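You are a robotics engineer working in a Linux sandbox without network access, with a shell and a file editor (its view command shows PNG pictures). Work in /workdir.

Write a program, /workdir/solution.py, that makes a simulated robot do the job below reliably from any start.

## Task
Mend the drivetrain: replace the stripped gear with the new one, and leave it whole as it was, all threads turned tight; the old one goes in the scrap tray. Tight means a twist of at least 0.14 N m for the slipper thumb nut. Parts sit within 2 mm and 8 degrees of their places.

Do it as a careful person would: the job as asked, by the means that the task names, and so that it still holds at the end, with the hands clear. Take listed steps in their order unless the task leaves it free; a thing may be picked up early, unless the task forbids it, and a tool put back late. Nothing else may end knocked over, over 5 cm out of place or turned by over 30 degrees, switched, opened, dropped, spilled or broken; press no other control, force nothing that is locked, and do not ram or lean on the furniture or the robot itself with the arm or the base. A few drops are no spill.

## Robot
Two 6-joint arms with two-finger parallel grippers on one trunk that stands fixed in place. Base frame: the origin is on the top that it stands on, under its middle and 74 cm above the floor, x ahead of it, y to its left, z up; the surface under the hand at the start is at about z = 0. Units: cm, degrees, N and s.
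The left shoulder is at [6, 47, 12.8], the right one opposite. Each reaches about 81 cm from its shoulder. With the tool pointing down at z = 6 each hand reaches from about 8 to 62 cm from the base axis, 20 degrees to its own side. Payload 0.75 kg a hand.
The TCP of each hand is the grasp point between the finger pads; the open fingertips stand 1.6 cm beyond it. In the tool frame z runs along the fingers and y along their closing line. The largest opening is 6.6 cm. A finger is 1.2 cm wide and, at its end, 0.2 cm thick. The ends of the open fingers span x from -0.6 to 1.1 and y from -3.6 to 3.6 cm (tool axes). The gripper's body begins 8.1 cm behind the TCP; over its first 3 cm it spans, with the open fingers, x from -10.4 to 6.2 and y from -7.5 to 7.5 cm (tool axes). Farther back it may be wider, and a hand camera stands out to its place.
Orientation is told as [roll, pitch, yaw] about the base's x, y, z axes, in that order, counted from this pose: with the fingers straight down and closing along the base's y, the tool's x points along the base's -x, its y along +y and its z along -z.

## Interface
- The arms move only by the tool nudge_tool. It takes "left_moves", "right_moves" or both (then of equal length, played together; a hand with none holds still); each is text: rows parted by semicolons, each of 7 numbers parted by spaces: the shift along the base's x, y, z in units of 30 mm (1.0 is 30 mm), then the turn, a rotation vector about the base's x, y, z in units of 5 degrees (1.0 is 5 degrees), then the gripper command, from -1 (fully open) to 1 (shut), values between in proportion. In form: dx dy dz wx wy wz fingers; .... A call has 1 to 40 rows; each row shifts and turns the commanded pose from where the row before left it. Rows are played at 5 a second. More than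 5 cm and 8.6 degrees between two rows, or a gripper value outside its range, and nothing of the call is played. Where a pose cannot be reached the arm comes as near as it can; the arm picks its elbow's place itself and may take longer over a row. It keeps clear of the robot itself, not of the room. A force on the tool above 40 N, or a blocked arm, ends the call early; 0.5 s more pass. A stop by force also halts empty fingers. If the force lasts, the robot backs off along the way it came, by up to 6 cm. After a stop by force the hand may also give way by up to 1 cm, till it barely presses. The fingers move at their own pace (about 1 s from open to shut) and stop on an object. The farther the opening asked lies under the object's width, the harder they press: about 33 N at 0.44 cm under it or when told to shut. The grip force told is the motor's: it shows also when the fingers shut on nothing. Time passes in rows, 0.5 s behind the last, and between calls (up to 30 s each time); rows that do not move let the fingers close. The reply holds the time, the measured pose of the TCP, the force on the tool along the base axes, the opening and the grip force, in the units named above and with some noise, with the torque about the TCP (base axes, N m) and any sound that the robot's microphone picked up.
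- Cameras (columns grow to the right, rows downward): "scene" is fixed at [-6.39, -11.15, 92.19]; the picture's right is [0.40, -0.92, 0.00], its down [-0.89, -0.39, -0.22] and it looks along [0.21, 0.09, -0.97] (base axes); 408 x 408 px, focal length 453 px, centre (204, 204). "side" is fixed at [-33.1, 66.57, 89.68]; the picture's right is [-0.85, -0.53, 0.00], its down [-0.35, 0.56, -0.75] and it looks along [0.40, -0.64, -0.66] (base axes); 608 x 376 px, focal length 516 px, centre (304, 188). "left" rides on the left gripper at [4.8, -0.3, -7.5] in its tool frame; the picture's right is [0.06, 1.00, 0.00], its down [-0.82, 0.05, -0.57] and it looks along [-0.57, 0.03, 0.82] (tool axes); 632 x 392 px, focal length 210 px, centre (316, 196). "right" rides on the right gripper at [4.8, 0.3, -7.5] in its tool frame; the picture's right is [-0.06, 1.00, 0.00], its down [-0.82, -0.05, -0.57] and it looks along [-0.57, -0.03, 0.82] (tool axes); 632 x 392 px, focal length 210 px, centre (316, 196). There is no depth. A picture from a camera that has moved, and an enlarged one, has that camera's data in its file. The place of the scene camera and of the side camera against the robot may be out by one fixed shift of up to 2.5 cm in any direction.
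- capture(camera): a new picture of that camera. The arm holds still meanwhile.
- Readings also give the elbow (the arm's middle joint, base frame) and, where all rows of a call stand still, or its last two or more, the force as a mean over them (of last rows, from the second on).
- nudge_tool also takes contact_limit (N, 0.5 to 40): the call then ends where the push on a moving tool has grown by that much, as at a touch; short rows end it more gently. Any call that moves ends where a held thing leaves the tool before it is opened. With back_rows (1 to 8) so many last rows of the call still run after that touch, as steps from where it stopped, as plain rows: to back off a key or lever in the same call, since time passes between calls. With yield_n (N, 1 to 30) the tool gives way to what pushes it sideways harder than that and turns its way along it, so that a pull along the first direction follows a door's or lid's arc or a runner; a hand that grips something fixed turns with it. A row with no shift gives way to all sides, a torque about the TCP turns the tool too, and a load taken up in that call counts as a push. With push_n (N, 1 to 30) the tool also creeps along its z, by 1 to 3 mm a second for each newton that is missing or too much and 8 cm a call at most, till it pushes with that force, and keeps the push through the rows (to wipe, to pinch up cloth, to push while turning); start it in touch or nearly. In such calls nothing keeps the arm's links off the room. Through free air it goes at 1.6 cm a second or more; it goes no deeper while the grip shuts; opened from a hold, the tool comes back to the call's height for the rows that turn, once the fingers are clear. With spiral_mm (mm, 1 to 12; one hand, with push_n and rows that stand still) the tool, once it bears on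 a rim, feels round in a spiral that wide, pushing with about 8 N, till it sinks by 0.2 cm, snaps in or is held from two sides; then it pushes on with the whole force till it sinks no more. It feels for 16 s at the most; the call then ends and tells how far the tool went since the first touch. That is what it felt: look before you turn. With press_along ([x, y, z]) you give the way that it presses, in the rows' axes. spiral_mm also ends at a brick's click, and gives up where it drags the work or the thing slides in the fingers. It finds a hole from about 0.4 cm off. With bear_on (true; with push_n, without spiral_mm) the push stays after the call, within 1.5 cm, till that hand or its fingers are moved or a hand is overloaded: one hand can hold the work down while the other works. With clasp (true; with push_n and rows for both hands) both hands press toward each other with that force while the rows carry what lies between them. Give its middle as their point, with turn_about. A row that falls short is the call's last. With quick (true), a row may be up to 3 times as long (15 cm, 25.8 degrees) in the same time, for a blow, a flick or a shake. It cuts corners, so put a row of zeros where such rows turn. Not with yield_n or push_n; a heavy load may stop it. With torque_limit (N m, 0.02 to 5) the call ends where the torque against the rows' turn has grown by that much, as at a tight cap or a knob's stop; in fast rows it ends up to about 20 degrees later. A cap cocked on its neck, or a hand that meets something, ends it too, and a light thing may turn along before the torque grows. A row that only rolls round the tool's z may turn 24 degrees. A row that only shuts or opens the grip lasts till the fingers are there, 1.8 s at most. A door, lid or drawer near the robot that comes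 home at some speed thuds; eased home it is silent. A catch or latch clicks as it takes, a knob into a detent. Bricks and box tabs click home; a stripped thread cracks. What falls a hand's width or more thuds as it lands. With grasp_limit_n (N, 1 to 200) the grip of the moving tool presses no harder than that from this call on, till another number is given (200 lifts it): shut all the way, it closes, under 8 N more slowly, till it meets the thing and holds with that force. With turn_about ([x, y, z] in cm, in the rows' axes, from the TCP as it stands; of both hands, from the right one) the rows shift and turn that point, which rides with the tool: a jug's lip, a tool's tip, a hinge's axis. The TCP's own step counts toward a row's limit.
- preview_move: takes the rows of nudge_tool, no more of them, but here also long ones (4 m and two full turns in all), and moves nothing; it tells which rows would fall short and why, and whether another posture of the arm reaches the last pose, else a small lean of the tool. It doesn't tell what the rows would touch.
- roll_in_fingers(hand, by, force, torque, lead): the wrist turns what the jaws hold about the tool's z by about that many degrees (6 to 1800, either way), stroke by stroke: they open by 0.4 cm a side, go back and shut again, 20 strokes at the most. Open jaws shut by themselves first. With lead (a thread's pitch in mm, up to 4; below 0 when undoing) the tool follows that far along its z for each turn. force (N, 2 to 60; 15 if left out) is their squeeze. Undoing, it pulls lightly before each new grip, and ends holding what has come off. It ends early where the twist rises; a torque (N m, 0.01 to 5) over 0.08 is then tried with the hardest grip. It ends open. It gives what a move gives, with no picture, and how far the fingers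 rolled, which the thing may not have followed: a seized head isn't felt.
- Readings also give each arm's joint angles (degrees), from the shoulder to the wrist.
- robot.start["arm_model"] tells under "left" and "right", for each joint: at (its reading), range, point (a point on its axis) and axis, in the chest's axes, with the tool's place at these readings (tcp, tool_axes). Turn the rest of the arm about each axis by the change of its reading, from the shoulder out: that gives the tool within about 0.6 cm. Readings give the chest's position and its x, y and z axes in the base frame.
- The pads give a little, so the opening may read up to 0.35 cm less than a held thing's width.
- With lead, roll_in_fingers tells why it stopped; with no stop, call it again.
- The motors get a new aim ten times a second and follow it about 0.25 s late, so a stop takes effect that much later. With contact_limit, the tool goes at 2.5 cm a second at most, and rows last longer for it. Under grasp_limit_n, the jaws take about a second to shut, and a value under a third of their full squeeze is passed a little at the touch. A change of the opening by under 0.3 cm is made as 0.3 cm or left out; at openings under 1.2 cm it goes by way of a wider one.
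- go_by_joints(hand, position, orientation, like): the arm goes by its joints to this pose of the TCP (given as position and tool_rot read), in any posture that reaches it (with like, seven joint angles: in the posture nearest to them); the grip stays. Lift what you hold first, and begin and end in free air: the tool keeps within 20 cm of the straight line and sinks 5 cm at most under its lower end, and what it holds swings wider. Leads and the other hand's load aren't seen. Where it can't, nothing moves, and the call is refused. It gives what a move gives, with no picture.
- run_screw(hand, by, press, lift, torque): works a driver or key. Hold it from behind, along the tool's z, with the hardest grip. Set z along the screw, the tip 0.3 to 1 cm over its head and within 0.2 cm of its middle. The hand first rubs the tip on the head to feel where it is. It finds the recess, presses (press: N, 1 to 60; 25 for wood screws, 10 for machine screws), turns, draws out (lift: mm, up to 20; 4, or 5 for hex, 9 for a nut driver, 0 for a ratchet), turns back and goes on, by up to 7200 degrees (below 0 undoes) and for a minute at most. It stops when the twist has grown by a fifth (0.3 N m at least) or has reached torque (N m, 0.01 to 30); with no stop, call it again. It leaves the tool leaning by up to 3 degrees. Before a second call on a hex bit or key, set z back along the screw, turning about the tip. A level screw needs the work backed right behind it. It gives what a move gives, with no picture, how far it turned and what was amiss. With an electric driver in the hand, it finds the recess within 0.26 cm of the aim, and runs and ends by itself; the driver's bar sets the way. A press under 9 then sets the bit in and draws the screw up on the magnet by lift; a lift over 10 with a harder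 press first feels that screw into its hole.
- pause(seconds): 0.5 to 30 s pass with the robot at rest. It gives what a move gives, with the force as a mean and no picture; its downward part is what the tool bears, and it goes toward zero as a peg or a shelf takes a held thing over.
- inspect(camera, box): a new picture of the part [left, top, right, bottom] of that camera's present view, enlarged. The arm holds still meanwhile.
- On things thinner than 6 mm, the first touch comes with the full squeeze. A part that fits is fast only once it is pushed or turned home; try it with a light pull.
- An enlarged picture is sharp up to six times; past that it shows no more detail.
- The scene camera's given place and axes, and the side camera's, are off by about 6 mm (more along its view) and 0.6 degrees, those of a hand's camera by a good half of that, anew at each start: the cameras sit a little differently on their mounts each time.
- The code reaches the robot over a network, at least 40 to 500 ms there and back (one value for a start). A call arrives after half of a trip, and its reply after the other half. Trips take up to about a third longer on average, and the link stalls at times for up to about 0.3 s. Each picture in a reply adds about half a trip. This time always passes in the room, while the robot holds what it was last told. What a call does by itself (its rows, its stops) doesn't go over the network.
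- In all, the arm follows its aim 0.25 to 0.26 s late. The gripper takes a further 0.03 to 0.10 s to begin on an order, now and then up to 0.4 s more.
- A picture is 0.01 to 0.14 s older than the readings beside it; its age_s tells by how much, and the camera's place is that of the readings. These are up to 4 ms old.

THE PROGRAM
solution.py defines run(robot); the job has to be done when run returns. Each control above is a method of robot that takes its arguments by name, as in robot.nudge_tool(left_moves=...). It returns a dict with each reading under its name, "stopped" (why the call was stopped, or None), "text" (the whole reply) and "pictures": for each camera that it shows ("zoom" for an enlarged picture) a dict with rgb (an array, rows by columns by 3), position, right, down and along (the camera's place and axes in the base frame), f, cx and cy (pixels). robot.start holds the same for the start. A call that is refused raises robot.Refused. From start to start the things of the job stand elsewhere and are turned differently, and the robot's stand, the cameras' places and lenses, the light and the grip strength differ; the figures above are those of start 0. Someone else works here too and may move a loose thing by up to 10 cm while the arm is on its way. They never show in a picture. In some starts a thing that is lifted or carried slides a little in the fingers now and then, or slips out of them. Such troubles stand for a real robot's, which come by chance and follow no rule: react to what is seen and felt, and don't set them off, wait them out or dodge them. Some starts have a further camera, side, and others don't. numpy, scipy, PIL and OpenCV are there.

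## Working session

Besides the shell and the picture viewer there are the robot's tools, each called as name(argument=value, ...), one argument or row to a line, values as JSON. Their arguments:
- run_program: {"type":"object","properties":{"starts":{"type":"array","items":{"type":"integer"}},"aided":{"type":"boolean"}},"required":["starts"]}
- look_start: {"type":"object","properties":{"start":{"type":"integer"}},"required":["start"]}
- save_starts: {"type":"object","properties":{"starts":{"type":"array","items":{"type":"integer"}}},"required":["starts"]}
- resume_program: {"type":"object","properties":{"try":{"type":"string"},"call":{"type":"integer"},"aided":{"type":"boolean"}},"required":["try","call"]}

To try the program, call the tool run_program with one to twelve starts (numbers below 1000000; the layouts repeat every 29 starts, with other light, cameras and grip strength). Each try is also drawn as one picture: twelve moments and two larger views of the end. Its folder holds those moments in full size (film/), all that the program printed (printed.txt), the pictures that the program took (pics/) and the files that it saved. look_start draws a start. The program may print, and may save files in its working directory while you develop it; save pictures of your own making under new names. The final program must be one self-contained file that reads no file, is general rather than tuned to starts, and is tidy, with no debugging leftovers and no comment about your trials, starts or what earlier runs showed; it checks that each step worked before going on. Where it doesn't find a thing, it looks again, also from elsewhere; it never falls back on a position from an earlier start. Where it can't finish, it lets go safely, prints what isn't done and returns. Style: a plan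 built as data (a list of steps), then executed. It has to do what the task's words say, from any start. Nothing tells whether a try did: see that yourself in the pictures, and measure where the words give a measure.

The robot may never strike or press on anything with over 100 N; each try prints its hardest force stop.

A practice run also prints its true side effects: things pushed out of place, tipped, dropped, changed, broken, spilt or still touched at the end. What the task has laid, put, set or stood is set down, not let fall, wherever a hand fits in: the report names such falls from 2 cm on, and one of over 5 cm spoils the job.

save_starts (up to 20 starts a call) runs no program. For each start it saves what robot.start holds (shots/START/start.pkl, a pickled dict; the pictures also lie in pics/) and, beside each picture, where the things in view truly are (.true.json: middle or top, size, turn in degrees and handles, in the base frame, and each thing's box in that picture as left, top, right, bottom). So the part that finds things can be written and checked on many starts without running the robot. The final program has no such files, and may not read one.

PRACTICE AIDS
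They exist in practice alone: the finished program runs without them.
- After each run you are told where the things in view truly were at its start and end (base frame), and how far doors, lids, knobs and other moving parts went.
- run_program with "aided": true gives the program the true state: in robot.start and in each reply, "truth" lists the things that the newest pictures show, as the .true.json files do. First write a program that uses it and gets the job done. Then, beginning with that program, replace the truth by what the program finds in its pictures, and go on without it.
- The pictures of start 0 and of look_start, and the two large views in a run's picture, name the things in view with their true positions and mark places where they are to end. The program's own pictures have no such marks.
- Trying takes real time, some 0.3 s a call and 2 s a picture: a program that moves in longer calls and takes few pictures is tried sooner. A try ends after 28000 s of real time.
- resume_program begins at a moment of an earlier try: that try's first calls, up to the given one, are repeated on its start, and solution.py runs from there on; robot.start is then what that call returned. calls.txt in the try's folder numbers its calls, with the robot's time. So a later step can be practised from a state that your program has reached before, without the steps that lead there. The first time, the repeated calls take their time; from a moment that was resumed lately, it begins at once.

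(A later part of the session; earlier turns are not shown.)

run_program(
  starts=[0],
  aided=true,
)

```text
start 0: the program crashed; ended at 0 s after 1 calls; force stops 0; side effects: none; picture: runs/003_start0/film.png
truly, at the start (base frame, cm): motor unit middle [19.8, -2.2, 4.5], turned -69.0 degrees; new gear middle [18.2, 19.0, 1.9], turned -96.0 degrees; slipper thumb nut middle [19.3, -0.7, 9.2], turned -69.0 degrees; stripped gear middle [19.3, -0.7, 8.0], turned -69.0 degrees; scrap top [16.3, -24.1, 0.4], turned -67.0 degrees; leaflet middle [43.0, 0.1, 13.3], turned -78.0 degrees; spares board middle [15.7, 19.2, 1.0], turned -96.0 degrees; scrap tray middle [16.3, -24.1, 1.4], turned -67.0 degrees; orange phase lead middle [40.4, -45.9, 1.0]; orange bullet plug middle [49.6, -43.7, 1.3], turned -90.0 degrees; second lead board middle [42.8, -45.9, 0.4], turned -90.0 degrees; orange bullet plug middle [49.6, -48.1, 1.3], turned -90.0 degrees; blue phase lead middle [40.4, 41.7, 1.0]; blue bullet plug middle [49.5, 39.5, 1.3], turned -90.0 degrees; blue bullet plug middle [49.5, 43.9, 1.3], turned -90.0 degrees; first lead board middle [42.8, 46.2, 0.4], turned -90.0 degrees
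truly, at the end (base frame, cm): motor unit middle [19.8, -2.2, 4.5], turned -69.0 degrees; new gear middle [18.2, 19.0, 1.9], turned -96.0 degrees; slipper thumb nut middle [19.3, -0.7, 9.2], turned -69.0 degrees; stripped gear middle [19.3, -0.7, 8.0], turned -69.0 degrees; scrap top [16.3, -24.1, 0.4], turned -67.0 degrees; leaflet middle [43.0, 0.1, 13.3], turned -78.0 degrees; spares board middle [15.7, 19.2, 1.0], turned -96.0 degrees; scrap tray middle [16.3, -24.1, 1.4], turned -67.0 degrees; orange phase lead middle [40.4, -45.9, 1.0]; orange bullet plug middle [49.6, -43.7, 1.3], turned -90.0 degrees; second lead board middle [42.8, -45.9, 0.4], turned -90.0 degrees; orange bullet plug middle [49.6, -48.1, 1.3], turned -90.0 degrees; blue phase lead middle [40.4, 41.7, 1.0]; blue bullet plug middle [49.5, 39.5, 1.3], turned -90.0 degrees; blue bullet plug middle [49.5, 43.9, 1.3], turned -90.0 degrees; first lead board middle [42.8, 46.2, 0.4], turned -90.0 degrees
Traceback (most recent call last):
  File "solution.py", line 7, in run
    sv('z_motor',robot.inspect(camera='scene',box=[170,130,250,200]),'zoom')
    ~~^^^^^^^^^^^^^^^^^^^^^^^^^^^^^^^^^^^^^^^^^^^^^^^^^^^^^^^^^^^^^^^^^^^^^^
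  File "solution.py", line 6, in sv
    p=r['pictures'][cam]; Image.fromarray(p['rgb']).save(name+'.png'); print(name,{k:(v.shape if k=='rgb' else v) for k,v in p.items()}, r['time_s'])
                                                                                                                                         ~^^^^^^^^^^
KeyError: 'time_s'
```

```bash
cd /workdir; sed -i "s/r\['time_s'\])/r.get('time_s'), r['text'], list(r))/" solution.py; ls -R runs | head -30
```

```text
runs:
003_start0

runs/003_start0:
calls.txt
film
film.png
pics
printed.txt
solution.py
z_motor.png

runs/003_start0/film:
00_0s.png
01_0s.png
02_0s.png
03_0s.png
04_0s.png
05_0s.png
06_0s.png
07_0s.png
08_0s.png
09_0s.png
10_0s.png
11_0s.png

runs/003_start0/pics:
000_left.json
000_left.png
000_right.json
```

run_program(
  starts=[0],
  aided=true,
)

```text
start 0: the program ran to its end; ended at 9 s after 14 calls; force stops 0; side effects: none; picture: runs/004_start0/film.png
truly, at the start (base frame, cm): motor unit middle [19.8, -2.2, 4.5], turned -69.0 degrees; new gear middle [18.2, 19.0, 1.9], turned -96.0 degrees; slipper thumb nut middle [19.3, -0.7, 9.2], turned -69.0 degrees; stripped gear middle [19.3, -0.7, 8.0], turned -69.0 degrees; scrap top [16.3, -24.1, 0.4], turned -67.0 degrees; leaflet middle [43.0, 0.1, 13.3], turned -78.0 degrees; spares board middle [15.7, 19.2, 1.0], turned -96.0 degrees; scrap tray middle [16.3, -24.1, 1.4], turned -67.0 degrees; orange phase lead middle [40.4, -45.9, 1.0]; orange bullet plug middle [49.6, -43.7, 1.3], turned -90.0 degrees; second lead board middle [42.8, -45.9, 0.4], turned -90.0 degrees; orange bullet plug middle [49.6, -48.1, 1.3], turned -90.0 degrees; blue phase lead middle [40.4, 41.7, 1.0]; blue bullet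 plug middle [49.5, 39.5, 1.3], turned -90.0 degrees; blue bullet plug middle [49.5, 43.9, 1.3], turned -90.0 degrees; first lead board middle [42.8, 46.2, 0.4], turned -90.0 degrees
truly, at the end (base frame, cm): motor unit middle [19.8, -2.2, 4.5], turned -69.0 degrees; new gear middle [18.2, 19.0, 1.9], turned -96.0 degrees; slipper thumb nut middle [19.3, -0.7, 9.2], turned -69.0 degrees; stripped gear middle [19.3, -0.7, 8.0], turned -69.0 degrees; scrap top [16.3, -24.1, 0.4], turned -67.0 degrees; spares board middle [15.7, 19.2, 1.0], turned -96.0 degrees; leaflet middle [43.0, 0.1, 13.3], turned -78.0 degrees; scrap tray middle [16.3, -24.1, 1.4], turned -67.0 degrees; blue phase lead middle [40.4, 41.7, 1.0]; first lead board middle [42.8, 46.2, 0.4], turned -90.0 degrees; blue bullet plug middle [49.5, 39.5, 1.3], turned -90.0 degrees; yellow phase lead middle [40.3, 50.7, 1.0]
d', 'text', '1.96 times; it has an f, cx and cy of its own', 'truth', 'pictures']
z_l1 {'position': array([13.04, 21.4 , 33.88]), 'right': array([-0.0528,  0.9986,  0.0108]), 'down': array([0.8198, 0.0371, 0.5715]), 'along': array([ 0.5703,  0.039 , -0.8205]), 'f': 411.5, 'cx': 308.2, 'cy': 384.2, 'age_s': 0.138, 'rgb': (392, 632, 3)} None 1.96 times; it has an f, cx and cy of its own ['stopped', 'text', '1.96 times; it has an f, cx and cy of its own', 'truth', 'pictures']
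{'stopped': None, 'text': 'right hand would fall short: row 4 (row 4: joint 6 at its end (1 is at the shoulder); short by 0.2 cm and 80.0 degrees; another posture of the arm reaches the last pose)', 'right hand would fall short': 'row 4 (row 4: joint 6 at its end (1 is at the shoulder); short by 0.2 cm and 80.0 degrees; another posture of the arm reaches the last pose)', 'truth': [{'name': 'motor unit', 'centre': [19.8, -2.2, 4.5], 'size': [15.0, 10.0, 9.0], 'yaw': -69.0, 'tilt': 0, 'foot_top_z': [0.0, 9.1]}, {'name': 'new gear', 'centre': [18.2, 19.0, 1.9], 'size': [5.0, 5.0, 1.0], 'yaw': -96.0, 'tilt': 0, 'foot_top_z': [1.4, 2.4]}, {'name': 'slipper thumb nut', 'centre': [19.3, -0.7, 9.2], 'size': [2.2, 2.2, 1.4], 'yaw': -69.0, 'tilt': 0, 'foot_top_z': [8.5, 9.9]}, {'name': 'stripped gear', 'centre': [19.3, -0.7, 8.0], 'size': [5.0, 5.0, 1.0], 'yaw': -69.0, 'tilt': 0, 'foot_top_z': [7.5, 8.5]}, {'name': 'scrap', 'top': [16.3, -24.1, 0.4], 'size': [12.4, 11.4], 'yaw': -67.0}, {'name': 'spares board', 'centre': [15.7, 19.2, 1.0], 'size': [15.0, 17.0, 1.9], 'yaw': -96.0, 'tilt': 0, 'foot_top_z': [0.0, 1.9]}, {'name': 'leaflet', 'centre': [43.0, 0.1, 13.3], 'size': [42.0, 19.3, 26.5], 'yaw': -78.0, 'tilt': 0, 'foot_top_z': [0.0, 26.5]}, {'name': 'scrap tray', 'centre': [16.3, -24.1, 1.4], 'size': [13.0, 12.0, 2.8], 'yaw': -67.0, 'tilt': 0, 'foot_top_z': [0.0, 2.8]}, {'name': 'blue phase lead', 'centre': [40.4, 41.7, 1.0], 'corners': [[34.8, 43.4, 0.9], [35.3, 39.8, 0.9], [47.4, 39.5, 1.3], [47.4, 43.9, 1.3]], 'top_z': 1.3}, {'name': 'first lead board', 'centre': [42.8, 46.2, 0.4], 'size': [18.0, 23.0, 0.7], 'yaw': -90.0, 'tilt': 0, 'foot_top_z': [0.0, 0.7]}, {'name': 'blue bullet plug', 'centre': [49.5, 39.5, 1.3], 'size': [1.2, 1.2, 4.7], 'yaw': -90.0, 'tilt': 90, 'foot_top_z':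 [0.7, 1.9]}, {'name': 'yellow phase lead', 'centre': [40.3, 50.7, 1.0], 'corners': [[34.6, 52.6, 0.9], [34.7, 49.5, 0.9], [47.4, 48.5, 1.3], [47.4, 52.9, 1.3]], 'top_z': 1.3}], 'pictures': {}}
['Refused', 'start']
```

```bash
cd /workdir; cat > dev/mont.py <<'E'
import sys
from PIL import Image, ImageDraw
def mont(out,files,cols=2,scale=1.0,label=True):
    ims=[Image.open(f).convert('RGB') for f in files]
    if scale!=1: ims=[i.resize((int(i.width*scale),int(i.height*scale)),Image.LANCZOS) for i in ims]
    w=max(i.width for i in ims);h=max(i.height for i in ims)
    rows=(len(ims)+cols-1)//cols
    M=Image.new('RGB',(w*cols,h*rows))
    for k,i in enumerate(ims):
        if label: ImageDraw.Draw(i).text((2,2),'/'.join(files[k].split('/')[-3:]),fill=(255,255,0))
        M.paste(i,(k%cols*w,k//cols*h))
    M.save(out)
if __name__=='__main__':
    mont(sys.argv[1],sys.argv[4:],int(sys.argv[2]),float(sys.argv[3]))
E
cd runs/004_start0; cat printed.txt | cut -c1-400 | head -50; cat calls.txt; python3 ../../dev/mont.py ../../dev/m.png 3 1 z_motor.png z_gear.png z_motor_side.png z_gear_side.png z_leaf.png z_leaf_side.png r1.png l1.png s1.png z_r1.png z_l1.png
```

```text
z_motor {'position': array([ -6.39, -11.15,  92.19]), 'right': array([ 0.3988, -0.917 ,  0.    ]), 'down': array([-0.8937, -0.3887, -0.2243]), 'along': array([ 0.2057,  0.0895, -0.9745]), 'f': 2312.5, 'cx': 173.4, 'cy': 402.9, 'age_s': 0.112, 'rgb': (408, 408, 3)} None 5.10 times; it has an f, cx and cy of its own ['stopped', 'text', '5.10 times; it has an f, cx and cy of its own', 'truth', 'pictu
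z_gear {'position': array([ -6.39, -11.15,  92.19]), 'right': array([ 0.3988, -0.917 ,  0.    ]), 'down': array([-0.8937, -0.3887, -0.2243]), 'along': array([ 0.2057,  0.0895, -0.9745]), 'f': 3083.4, 'cx': 809.2, 'cy': 673.2, 'age_s': 0.131, 'rgb': (408, 408, 3)} None 6.80 times; it has an f, cx and cy of its own ['stopped', 'text', '6.80 times; it has an f, cx and cy of its own', 'truth', 'pictur
z_motor_side {'position': array([-33.1 ,  66.57,  89.68]), 'right': array([-0.8478, -0.5303,  0.    ]), 'down': array([-0.351 ,  0.561 , -0.7497]), 'along': array([ 0.3976, -0.6356, -0.6618]), 'f': 2589.5, 'cx': 512.1, 'cy': -10.0, 'age_s': 0.106, 'rgb': (376, 608, 3)} None 5.01 times; it has an f, cx and cy of its own ['stopped', 'text', '5.01 times; it has an f, cx and cy of its own', 'truth', '
z_gear_side {'position': array([-33.1 ,  66.57,  89.68]), 'right': array([-0.8478, -0.5303,  0.    ]), 'down': array([-0.351 ,  0.561 , -0.7497]), 'along': array([ 0.3976, -0.6356, -0.6618]), 'f': 3531.2, 'cx': 929.5, 'cy': -526.4, 'age_s': 0.112, 'rgb': (376, 608, 3)} None 6.84 times; it has an f, cx and cy of its own ['stopped', 'text', '6.84 times; it has an f, cx and cy of its own', 'truth', '
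time_s: 3.9
left_position: [17.94, 21.63, 26.41]
left_tool_rot: [0.6, 0.1, -0.3]
left_ft_force: [3.5, -6.7, 3.6]
left_moment: [-0.33, -0.07, -0.01]
left_finger_gap: 6.6
left_grasp_force: 0.1
left_joint angles: [64.9, -14.2, 0.0, 98.4, -0.1, 96.4, 64.5]
left_elbow: [5.3, 48.42, 43.32]
right_position: [20.96, -30.34, 26.55]
right_tool_rot: [0.0, 0.3, 0.2]
right_ft_force: [5.2, 5.2, 5.4]
right_moment: [0.16, -0.27, 0.01]
right_finger_gap: 6.6
right_grasp_force: 0.0
right_joint angles: [47.8, -25.0, 0.0, 107.3, 0.2, 97.9, 47.6]
right_elbow: [1.1, -52.39, 42.51]
left joints allow a turn about the tool's z of: [240.0, -110.0]
right joints allow a turn about the tool's z of: [120.0, -220.0]
chest position: [-0.0, 0.0, 12.81]
chest axes: [[1.0, 0.0, 0.0], [0.0, 1.0, 0.0], [0.0, 0.0, 1.0]]
dict_keys(['stopped', 'text', 'time_s', 'left_position', 'left_tool_rot', 'left_ft_force', 'left_moment', 'left_finger_gap', 'left_grasp_force', 'left_joint angles', 'left_elbow', 'right_position', 'right_tool_rot', 'right_ft_force', 'right_moment', 'right_finger_gap', 'right_grasp_force', 'right_joint angles', 'right_elbow', "left joints allow a turn about the tool's z of", "right joints allow a 
z_leaf {'position': array([ -6.39, -11.15,  92.19]), 'right': array([ 0.3988, -0.917 ,  0.    ]), 'down': array([-0.8937, -0.3887, -0.2243]), 'along': array([ 0.2057,  0.0895, -0.9745]), 'f': 740.0, 'cx': 104.4, 'cy': 332.9, 'age_s': 0.111, 'rgb': (408, 408, 3)} None 1.63 times; it has an f, cx and cy of its own ['stopped', 'text', '1.63 times; it has an f, cx and cy of its own', 'truth', 'picture
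z_leaf_side {'position': array([-33.1 ,  66.57,  89.68]), 'right': array([-0.8478, -0.5303,  0.    ]), 'down': array([-0.351 ,  0.561 , -0.7497]), 'along': array([ 0.3976, -0.6356, -0.6618]), 'f': 882.8, 'cx': 519.6, 'cy': 218.8, 'age_s': 0.133, 'rgb': (376, 608, 3)} None 1.71 times; it has an f, cx and cy of its own ['stopped', 'text', '1.71 times; it has an f, cx and cy of its own', 'truth', 'pi
time_s: 7.2
left_position: [17.88, 21.77, 26.36]
left_tool_rot: [0.7, 0.2, -0.3]
left_ft_force: [2.2, -7.8, 3.0]
left_moment: [0.03, -0.05, 0.02]
left_finger_gap: 6.6
left_grasp_force: 0.1
left_joint angles: [64.9, -14.4, 0.0, 98.7, -0.1, 96.4, 64.5]
left_elbow: [5.31, 48.6, 43.31]
right_position: [17.68, -2.23, 21.57]
right_tool_rot: [-0.8, 0.3, 0.3]
right_ft_force: [-3.7, -14.7, -7.2]
right_moment: [0.24, 0.0, 0.02]
right_finger_gap: 6.6
right_grasp_force: 0.1
right_joint angles: [75.3, 21.9, 0.0, 62.1, 0.1, 96.9, 75.0]
right_elbow: [10.2, -30.81, 38.4]
left joints allow a turn about the tool's z of: [240.0, -110.0]
right joints allow a turn about the tool's z of: [100.0, -250.0]
chest position: [-0.0, 0.0, 12.81]
chest axes: [[1.0, 0.0, 0.0], [0.0, 1.0, 0.0], [0.0, 0.0, 1.0]]
r1 {'position': array([12.91, -1.74, 29.13]), 'right': array([ 0.0562,  0.9983, -0.0163]), 'down': array([ 0.8209, -0.037 ,  0.5698]), 'along': array([ 0.5682, -0.0454, -0.8216]), 'f': 209.9, 'cx': 316.0, 'cy': 196.0, 'age_s': 0.122, 'rgb': (392, 632, 3)} None taken ['stopped', 'text', 'taken', 'truth', 'pictures']
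1 0.1 s inspect
2 0.4 s inspect
3 0.7 s inspect
4 1.1 s inspect
5 3.9 s nudge_tool
6 4.1 s inspect
7 4.4 s inspect
8 7.2 s nudge_tool
9 7.3 s capture
10 7.7 s capture
11 8.1 s capture
12 8.4 s inspect
13 8.7 s inspect
14 9.1 s preview_move
```

View /workdir/dev/m.png

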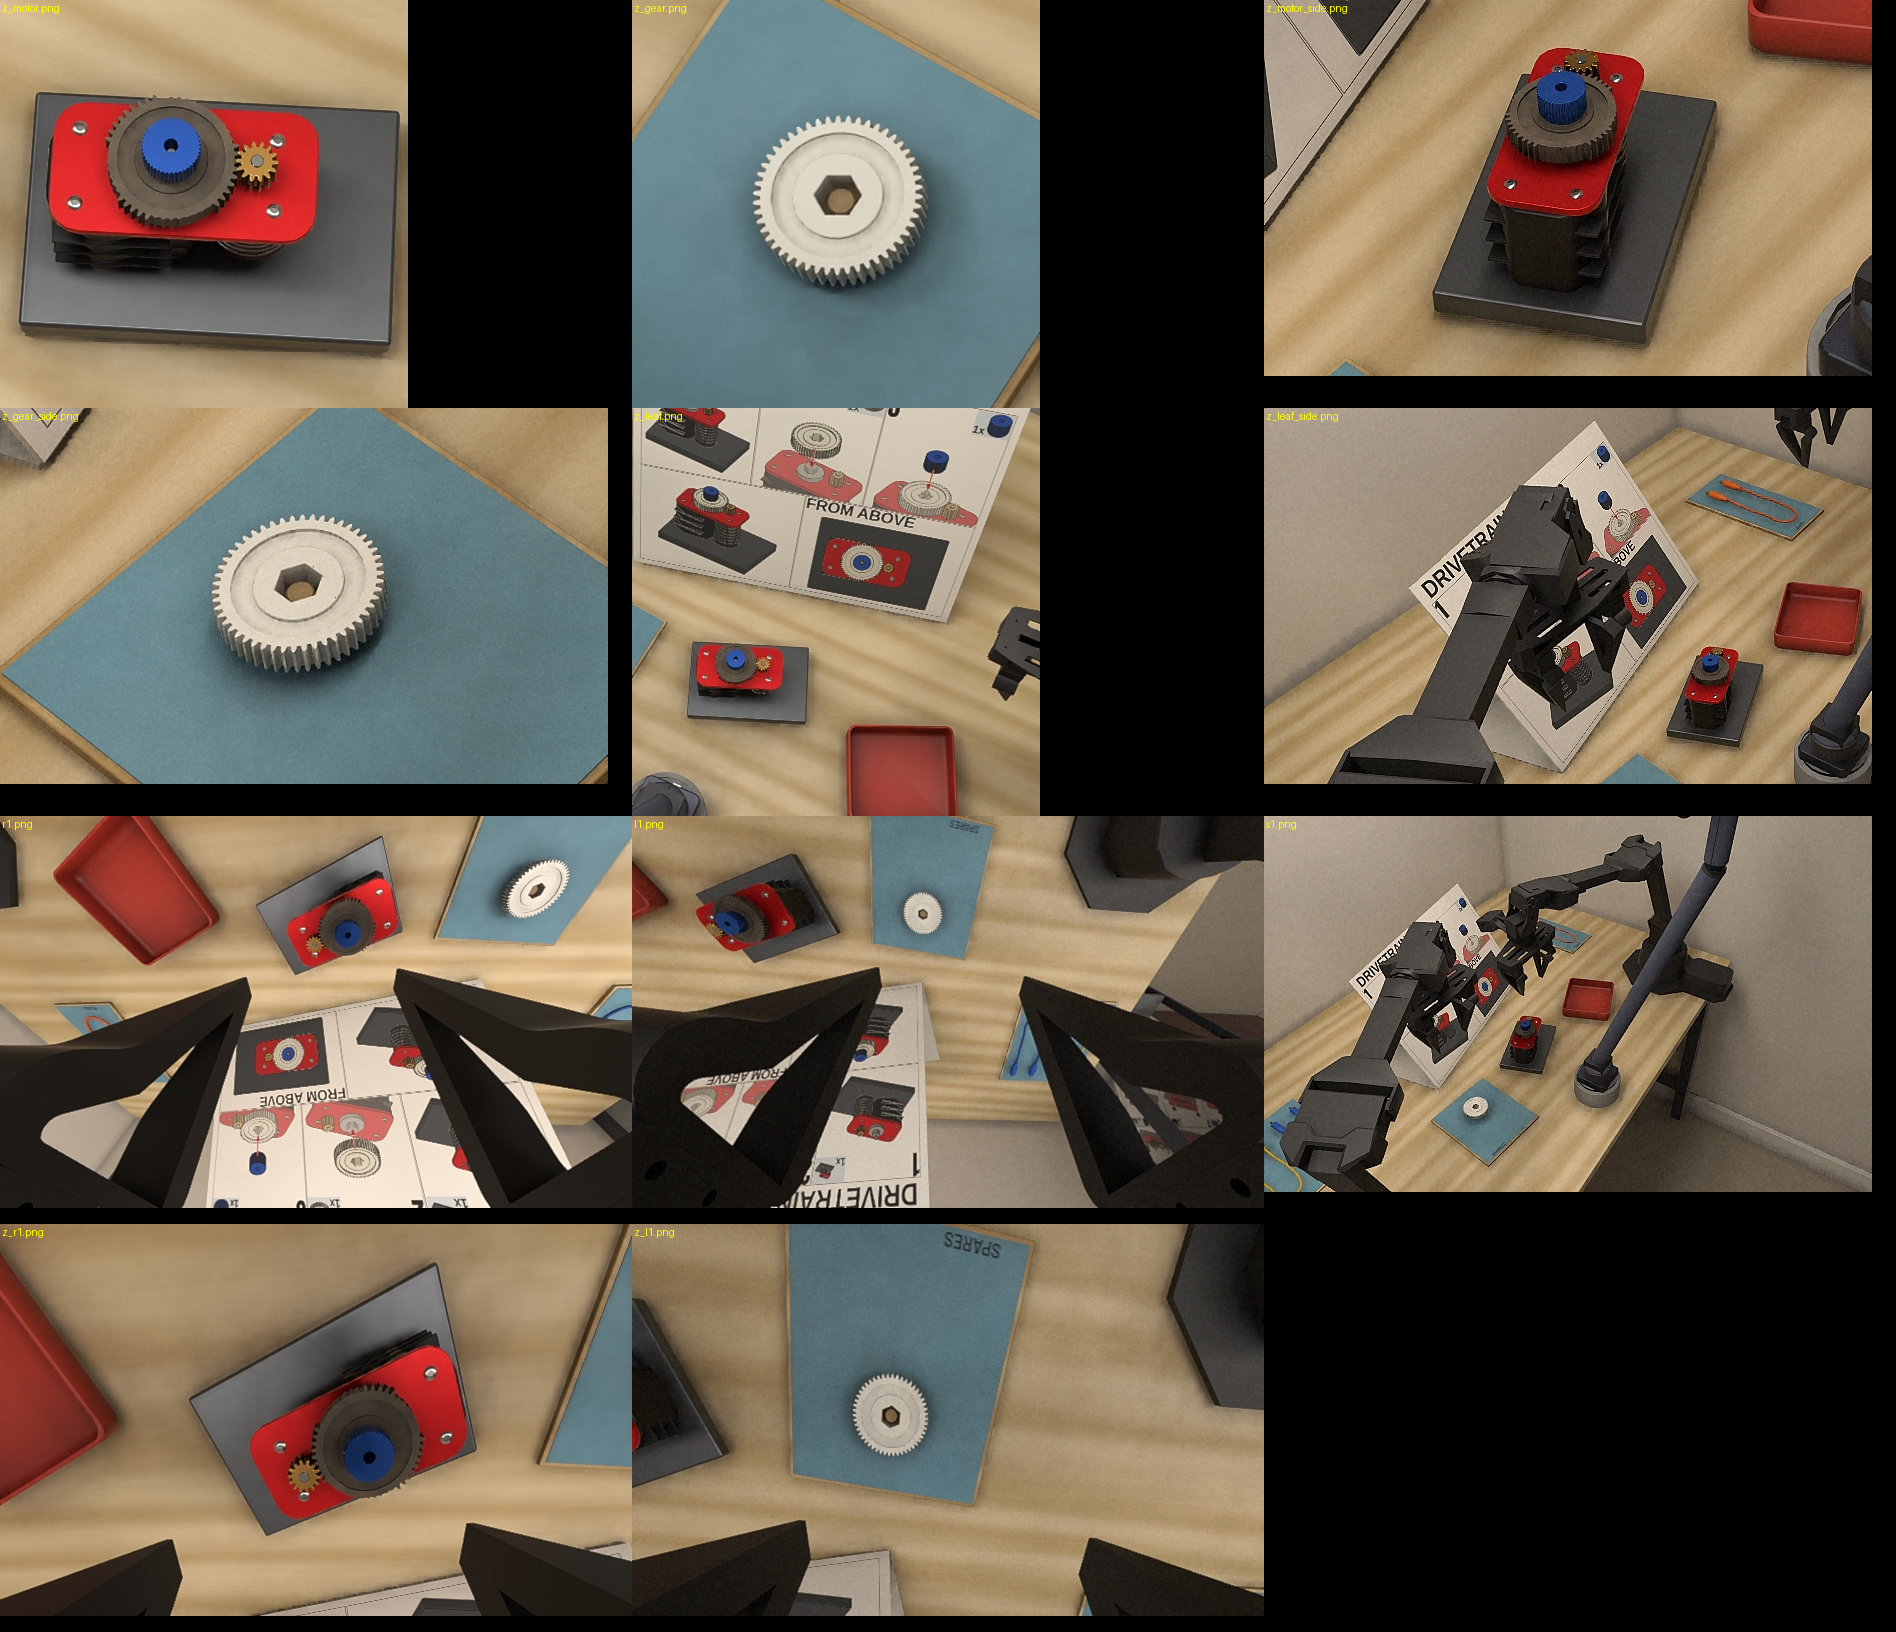

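```bash
cd /workdir; grep dict_keys runs/004_start0/printed.txt | cut -c400-; ls runs/004_start0/pics | tr '\n' ' '
cat > dev/base0.py <<'E'
import numpy as np, pickle, time
from PIL import Image
from scipy.spatial.transform import Rotation as Rot
R0=np.diag([-1.,1,-1])
def rz(d): return Rot.from_euler('z',d,degrees=True).as_matrix()
def toR(rpy): return Rot.from_euler('xyz',rpy,degrees=True).as_matrix()@R0
class Arm:
    def __init__(s,robot,side,log):
        s.robot,s.side,s.log=robot,side,log; s.grip=-1; s.take(robot.start); s.cp,s.cR=s.p.copy(),s.R.copy()
    def take(s,r):
        s.r=r; s.p=np.array(r[s.side+'_position']); s.R=toR(r[s.side+'_tool_rot']); s.log.append(r); return r
    def rows(s,rows,**k):
        for q in rows:
            s.cp=s.cp+q[:3]; s.cR=Rot.from_rotvec(q[3:6],degrees=True).as_matrix()@s.cR
        t=';'.join('%.4f %.4f %.4f %.4f %.4f %.4f %.3f'%(*(np.array(q[:3])/3),*(np.array(q[3:6])/5),s.grip) for q in rows)
        return s.take(s.robot.nudge_tool(**{s.side+'_moves':t},**k))
    def go(s,p,R,step=2.,hold=1,**k):
        d=np.array(p)-s.cp; w=Rot.from_matrix(R@s.cR.T).as_rotvec(degrees=True)
        n=int(max(1,np.ceil(np.linalg.norm(d)/step),np.ceil(np.linalg.norm(w)/7)))
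        return s.rows([np.r_[d,w]/n]*n+[np.zeros(6)]*hold,**k)
    def err(s,p,R): return np.r_[np.array(p)-s.p,Rot.from_matrix(R@s.R.T).as_rotvec(degrees=True)]
    def fine(s,p,R,n=4,verbose=True):
        s.go(p,R)
        for i in range(n):
            e=s.err(p,R)
            if verbose: print('  err',e.round(2),np.array(s.r[s.side+'_ft_force']))
            s.rows([e,np.zeros(6)])
        if verbose: print('  fin',s.err(p,R).round(2),'lag',(s.cp-s.p).round(2))
E
cat dev/base0.py > solution.py; cat >> solution.py <<'E'
def run(robot):
    log=[]; a=Arm(robot,'right',log); b=Arm(robot,'left',log)
    T={t['name']:t for t in robot.start['truth']}
    g=np.array(T['stripped gear']['centre'])
    b.go([20,30,25],R0)
    print(list(b.r['pictures']))
    shots=[]
    def shot(box=None):
        r=robot.capture(camera='right'); z=robot.inspect(camera='right',box=box or [158,0,474,196])
        shots.append(dict(r=a.r,full=r['pictures']['right'],zoom=z['pictures']['zoom'],truth=r['truth']))
    for dx,dz,yaw in [(0,12,0),(0,8,0),(0,5,0),(0,5,30),(0,5,60),(0,5,90),(0,5,-30),(0,5,-60),(0,5,-90),(-3,6,0),(-6,10,0),(0,5,0)]:
        print(dx,dz,yaw); a.fine(g+[dx,0,dz],rz(yaw)@R0,n=3); shot()
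    pickle.dump(shots,open('shots.pkl','wb'))
E
```

```text
 turn about the tool's z of", 'chest position', 'chest axes', 'truth', 'pictures']) dict_keys([])
000_left.json 000_left.png 000_right.json 000_right.png 000_scene.json 000_scene.png 000_side.json 000_side.png 001_zoom.json 001_zoom.png 002_zoom.json 002_zoom.png 003_zoom.json 003_zoom.png 004_zoom.json 004_zoom.png 006_zoom.json 006_zoom.png 007_zoom.json 007_zoom.png 010_right.json 010_right.png 011_left.json 011_left.png 012_side.json 012_side.png 013_zoom.json 013_zoom.png 014_zoom.json 014_zoom.png 
```

run_program(
  starts=[0],
  aided=true,
)

```text
start 0: the program crashed; ended at 59 s after 57 calls; force stops 0; side effects: none; picture: runs/005_start0/film.png
truly, at the start (base frame, cm): motor unit middle [19.8, -2.2, 4.5], turned -69.0 degrees; new gear middle [18.2, 19.0, 1.9], turned -96.0 degrees; slipper thumb nut middle [19.3, -0.7, 9.2], turned -69.0 degrees; stripped gear middle [19.3, -0.7, 8.0], turned -69.0 degrees; scrap top [16.3, -24.1, 0.4], turned -67.0 degrees; leaflet middle [43.0, 0.1, 13.3], turned -78.0 degrees; spares board middle [15.7, 19.2, 1.0], turned -96.0 degrees; scrap tray middle [16.3, -24.1, 1.4], turned -67.0 degrees; orange phase lead middle [40.4, -45.9, 1.0]; orange bullet plug middle [49.6, -43.7, 1.3], turned -90.0 degrees; second lead board middle [42.8, -45.9, 0.4], turned -90.0 degrees; orange bullet plug middle [49.6, -48.1, 1.3], turned -90.0 degrees; blue phase lead middle [40.4, 41.7, 1.0]; blue bullet plug middle [49.5, 39.5, 1.3], turned -90.0 degrees; blue bullet plug middle [49.5, 43.9, 1.3], turned -90.0 degrees; first lead board middle [42.8, 46.2, 0.4], turned -90.0 degrees
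truly, at the end (base frame, cm): motor unit middle [19.8, -2.2, 4.5], turned -69.0 degrees; new gear middle [18.2, 19.0, 1.9], turned -96.0 degrees; slipper thumb nut middle [19.3, -0.7, 9.2], turned -69.0 degrees; stripped gear middle [19.3, -0.7, 8.0], turned -69.0 degrees; scrap top [16.3, -24.1, 0.4], turned -67.0 degrees; spares board middle [15.7, 19.2, 1.0], turned -96.0 degrees; leaflet middle [43.0, 0.1, 13.3], turned -78.0 degrees; scrap tray middle [16.3, -24.1, 1.4], turned -67.0 degrees; blue phase lead middle [40.4, 41.7, 1.0]; first lead board middle [42.8, 46.2, 0.4], turned -90.0 degrees; yellow phase lead middle [40.3, 50.7, 1.0]; blue bullet plug middle [49.5, 39.5, 1.3], turned -90.0 degrees; blue bullet plug middle [49.5, 43.9, 1.3], turned -90.0 degrees
30
  err [ 0.05  0.11  0.56  0.41 -0.11  0.4 ] [ 3.1 12.1  1.2]
  err [ 0.12  0.22  0.48  0.6  -0.23 -0.1 ] [-1.4 -5.3 -5.9]
  err [ 0.06  0.1   0.23  0.41 -0.11 -0.1 ] [-0.8 -2.  -6.4]
  fin [-0.02 -0.08 -0.07 -0.05  0.09 -0.1 ] lag [0.21 0.35 1.2 ]
0 5 60
  err [ 0.2   0.08  0.35  0.13 -0.77  0.  ] [ 2.9 11.8  3.1]
  err [ 0.    0.21  0.38  0.48 -0.16 -0.  ] [-1.1 -3.  -3.4]
  err [-0.05  0.05  0.03  0.09 -0.05 -0.1 ] [-2.4 -9.3 -4.7]
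  fin [-0.06  0.04 -0.05  0.09 -0.05 -0.1 ] lag [0.09 0.38 0.71]
0 5 90
  err [ 0.15  0.11  0.12  0.1  -0.9   0.2 ] [2.2 7.4 3.2]
  err [-0.12  0.1   0.13  0.2  -0.1  -0.1 ] [2.2 6.9 3.4]
  err [ 0.    0.12  0.13  0.3  -0.2   0.  ] [-2.  -6.9 -2.5]
  fin [ 0.    0.05  0.13  0.1  -0.2   0.  ] lag [0.03 0.38 0.51]
0 5 -30
  err [-0.01  0.21  0.28  0.71  0.63 -0.2 ] [0.6 2.8 0.3]
  err [0.16 0.22 0.27 0.68 0.18 0.  ] [-3.  -8.8 -4.4]
  err [ 0.13  0.07  0.09  0.26 -0.15 -0.1 ] [-2.9 -8.5 -4.2]
  fin [ 0.05 -0.09 -0.12 -0.14 -0.04  0.2 ] lag [0.33 0.41 0.52]
0 5 -60
  err [-0.02  0.26 -0.11  1.16  0.79  0.1 ] [-2.7 -7.8 -2. ]
  err [ 0.17 -0.09  0.14  0.12  0.19  0.1 ] [2.  7.8 3.6]
  err [ 0.08 -0.02  0.15  0.09  0.05 -0.4 ] [2.1 8.8 3.9]
  fin [-0.06  0.03  0.17  0.19 -0.12 -0.2 ] lag [0.17 0.18 0.35]
0 5 -90
  err [ 0.01  0.45  0.12  1.8   0.3  -0.1 ] [ -3.9 -15.3  -3.9]
  err [0.12 0.02 0.12 0.5  0.   0.  ] [-1.9 -7.4 -1.6]
  err [ 0.13 -0.11  0.11  0.2  -0.1   0.  ] [-1.1 -3.  -0.5]
  fin [ 0.02 -0.23  0.21 -0.3   0.1  -0.1 ] lag [0.28 0.13 0.56]
-3 6 0
  err [-0.86  0.03  1.05  0.74  0.18 19.5 ] [ 4.2 17.5  0.6]
Traceback (most recent call last):
  File "solution.py", line 40, in run
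    print(dx,dz,yaw); a.fine(g+[dx,0,dz],rz(yaw)@R0,n=3); shot()
                      ~~~~~~^^^^^^^^^^^^^^^^^^^^^^^^^^^^
  File "solution.py", line 27, in fine
    s.rows([e,np.zeros(6)])
    ~~~~~~^^^^^^^^^^^^^^^^^
  File "solution.py", line 16, in rows
    return s.take(s.robot.nudge_tool(**{s.side+'_moves':t},**k))
                  ~~~~~~~~~~~~~~~~~~^^^^^^^^^^^^^^^^^^^^^^^^^^^
Refused: row 1 steps farther than a row can; nothing moved
```

```bash
cd /workdir; head -18 runs/005_start0/printed.txt; tail -5 runs/005_start0/calls.txt; python3 -c "
from PIL import Image; print(Image.open('runs/005_start0/film.png').size, Image.open('runs/005_start0/film/'+sorted(__import__('os').listdir('runs/005_start0/film'))[0]).size)"; ls runs/005_start0/film runs/005_start0/pics
```

```text
[]
0 12 0
  err [ 0.12  0.26  0.19 -0.    0.3  -0.1 ] [ -4.3 -16.7  -6.3]
  err [ 0.01 -0.06 -0.04 -0.    0.3  -0.1 ] [ -4.  -17.7  -7.6]
  err [-0.02  0.03  0.06  0.2  -0.3   0.1 ] [ -4.7 -16.6  -7.4]
  fin [-0.08  0.04  0.02  0.4  -0.1   0.2 ] lag [0.03 0.27 0.23]
0 8 0
  err [-0.13  0.03  0.62  0.8   0.1   0.1 ] [ 4.8 15.6  3.2]
  err [-0.02  0.05  0.3   0.4   0.2   0.1 ] [ 5.  19.4  3. ]
  err [ 0.11  0.04  0.3   0.3  -0.2  -0.2 ] [ 2.6  8.5 -2.9]
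  fin [ 0.13  0.08  0.05  0.1  -0.1   0.1 ] lag [0.09 0.2  1.27]
0 5 0
  err [-0.09  0.18 -0.28 -0.1   0.7   0.1 ] [1.  3.7 5.5]
  err [ 0.12  0.09  0.22  0.1  -0.1   0.2 ] [0.  0.3 2.8]
  err [ 0.12  0.09  0.21  0.5  -0.2  -0.2 ] [ -4.9 -15.9  -3.3]
  fin [ 0.1  -0.02  0.11  0.2  -0.2  -0.3 ] lag [0.25 0.34 0.26]
0 5 30
  err [ 0.05  0.11  0.56  0.41 -0.11  0.4 ] [ 3.1 12.1  1.2]
52 54.3 s nudge_tool
53 55.4 s nudge_tool
54 55.5 s capture
55 55.7 s inspect
56 58.7 s nudge_tool
(1280, 1000) (640, 400)
runs/005_start0/film:
00_0s.png
01_7s.png
02_12s.png
03_17s.png
04_22s.png
05_28s.png
06_33s.png
07_41s.png
08_47s.png
09_52s.png
10_59s.png
11_59s.png

runs/005_start0/pics:
000_left.json
000_left.png
000_right.json
000_right.png
000_scene.json
000_scene.png
000_side.json
000_side.png
007_right.json
007_right.png
008_zoom.json
008_zoom.png
014_right.json
014_right.png
015_zoom.json
015_zoom.png
021_right.json
021_right.png
022_zoom.json
022_zoom.png
028_right.json
028_right.png
029_zoom.json
029_zoom.png
035_right.json
035_right.png
036_zoom.json
036_zoom.png
042_right.json
042_right.png
043_zoom.json
043_zoom.png
049_right.json
049_right.png
050_zoom.json
050_zoom.png
056_right.json
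056_right.png
057_zoom.json
057_zoom.png
063_right.json
063_right.png
064_zoom.json
064_zoom.png
```

View /workdir/runs/005_start0/film.png

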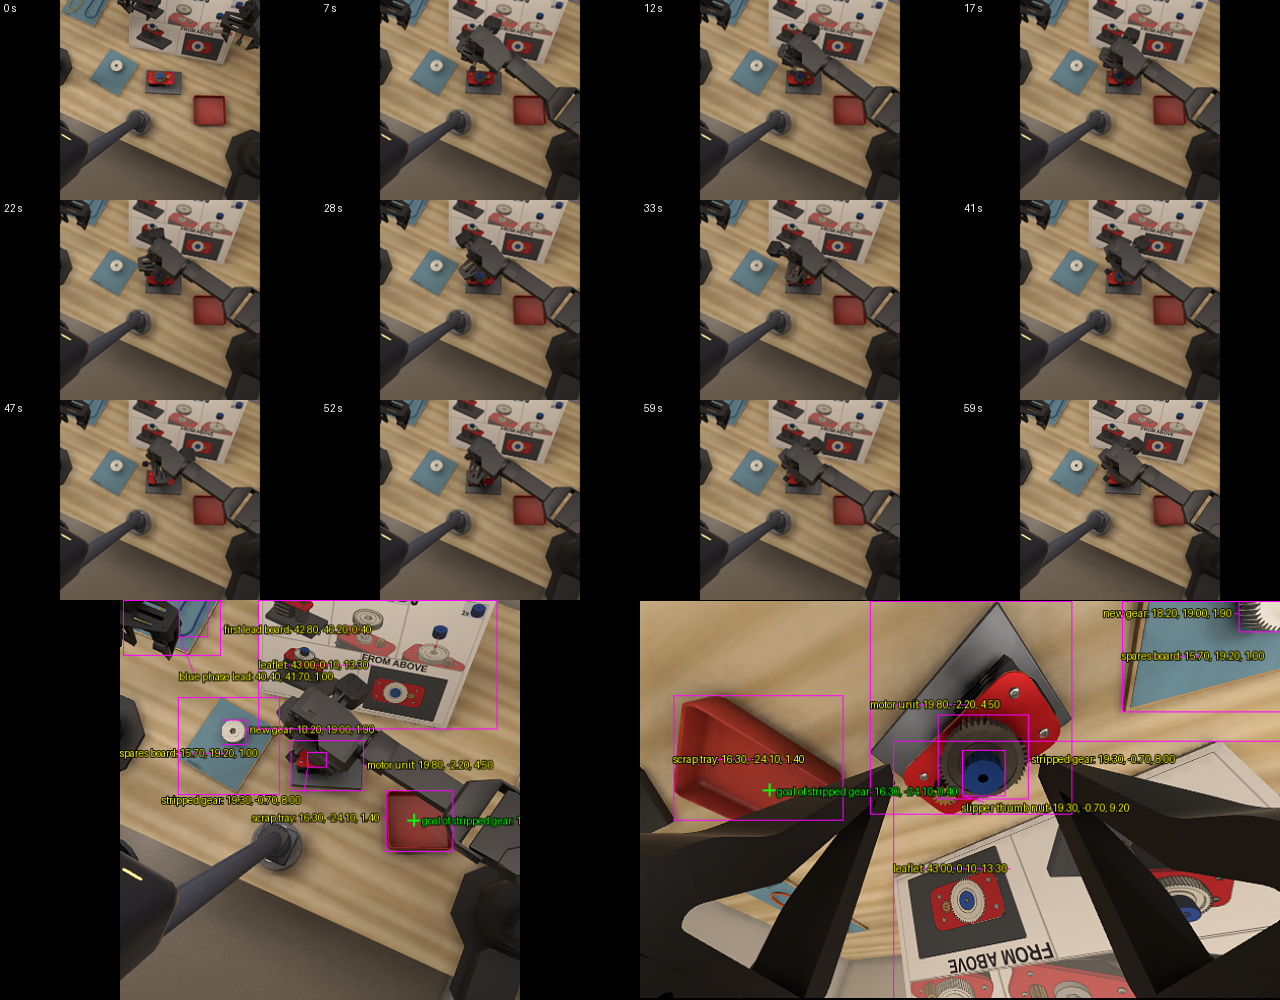

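```bash
cd /workdir; cat dev/base0.py > solution.py; cat >> solution.py <<'E'
def run(robot):
    class S: pass
    r=robot.pause(seconds=0.5); print(r['text'])
    robot.start=r
    log=[]; a=Arm(robot,'right',log)
    a.go([16.3,-0.7,14],R0); print(a.r['stopped'], a.r['text'])
E
cd runs/005_start0/pics; python3 ../../../dev/mont.py ../../../dev/m.png 3 1 007_right.png 014_right.png 021_right.png 008_zoom.png 015_zoom.png 022_zoom.png 042_right.png 056_right.png 063_right.png
```

```text
(no output)
```

resume_program(
  try="005_start0",
  call=55,
)

```text
start 0: the program ran to its end; ended at 60 s after 2 calls; force stops 0; side effects: none; picture: runs/006_start0/film.png
truly, at the start (base frame, cm): motor unit middle [19.8, -2.2, 4.5], turned -69.0 degrees; new gear middle [18.2, 19.0, 1.9], turned -96.0 degrees; slipper thumb nut middle [19.3, -0.7, 9.2], turned -69.0 degrees; stripped gear middle [19.3, -0.7, 8.0], turned -69.0 degrees; scrap top [16.3, -24.1, 0.4], turned -67.0 degrees; leaflet middle [43.0, 0.1, 13.3], turned -78.0 degrees; spares board middle [15.7, 19.2, 1.0], turned -96.0 degrees; scrap tray middle [16.3, -24.1, 1.4], turned -67.0 degrees; orange phase lead middle [40.4, -45.9, 1.0]; orange bullet plug middle [49.6, -43.7, 1.3], turned -90.0 degrees; second lead board middle [42.8, -45.9, 0.4], turned -90.0 degrees; orange bullet plug middle [49.6, -48.1, 1.3], turned -90.0 degrees; blue phase lead middle [40.4, 41.7, 1.0]; blue bullet plug middle [49.5, 39.5, 1.3], turned -90.0 degrees; blue bullet plug middle [49.5, 43.9, 1.3], turned -90.0 degrees; first lead board middle [42.8, 46.2, 0.4], turned -90.0 degrees
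truly, at the end (base frame, cm): motor unit middle [19.8, -2.2, 4.5], turned -69.0 degrees; new gear middle [18.2, 19.0, 1.9], turned -96.0 degrees; slipper thumb nut middle [19.3, -0.7, 9.2], turned -69.0 degrees; stripped gear middle [19.3, -0.7, 8.0], turned -69.0 degrees; scrap top [16.3, -24.1, 0.4], turned -67.0 degrees; spares board middle [15.7, 19.2, 1.0], turned -96.0 degrees; leaflet middle [43.0, 0.1, 13.3], turned -78.0 degrees; scrap tray middle [16.3, -24.1, 1.4], turned -67.0 degrees; blue phase lead middle [40.4, 41.7, 1.0]; first lead board middle [42.8, 46.2, 0.4], turned -90.0 degrees; yellow phase lead middle [40.3, 50.7, 1.0]; blue bullet plug middle [49.5, 39.5, 1.3], turned -90.0 degrees; blue bullet plug middle [49.5, 43.9, 1.3], turned -90.0 degrees
time_s: 57.0
left_position: [19.96, 29.92, 25.48]
left_tool_rot: [0.0, -0.3, -0.2]
left_ft_force: [0.9, -1.4, 0.4]
left_mean force: [0.4, -0.8, 0.09]
left_moment: [0.01, -0.01, 0.02]
left_finger_gap: 6.6
left_grasp_force: 0.0
left_joint angles: [50.9, -26.1, 0.0, 110.2, -0.1, 95.7, 50.6]
left_elbow: [1.09, 53.09, 42.39]
right_position: [19.28, -0.49, 12.79]
right_tool_rot: [0.1, 0.3, -89.9]
right_ft_force: [4.4, 13.9, 3.0]
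right_mean force: [3.35, 13.09, 2.44]
right_moment: [-0.22, 0.13, -0.04]
right_finger_gap: 6.6
right_grasp_force: 0.1
right_joint angles: [74.1, 26.2, 0.0, 72.2, 0.0, 81.3, 164.0]
right_elbow: [11.08, -29.11, 37.09]
chest position: [-0.0, 0.0, 12.81]
chest axes: [[1.0, 0.0, 0.0], [0.0, 1.0, 0.0], [0.0, 0.0, 1.0]]
None time_s: 60.4
left_position: [19.96, 29.92, 25.49]
left_tool_rot: [-0.1, -0.3, -0.2]
left_ft_force: [0.6, -1.2, 0.1]
left_moment: [0.01, 0.01, 0.03]
left_finger_gap: 6.6
left_grasp_force: 0.1
left_joint angles: [50.9, -26.1, 0.0, 110.2, -0.1, 95.7, 50.6]
left_elbow: [1.09, 53.09, 42.39]
right_position: [16.63, -0.94, 13.28]
right_tool_rot: [-1.7, 1.9, -0.8]
right_ft_force: [0.3, 0.8, -6.0]
right_moment: [0.27, -0.03, -0.03]
right_finger_gap: 6.6
right_grasp_force: 0.1
right_joint angles: [76.4, 25.5, 0.0, 72.3, 1.5, 84.3, 76.9]
right_elbow: [10.29, -29.19, 37.31]
right joints allow a turn about the tool's z of: [90.0, -250.0]
chest position: [-0.0, 0.0, 12.81]
chest axes: [[1.0, 0.0, 0.0], [0.0, 1.0, 0.0], [0.0, 0.0, 1.0]]
```

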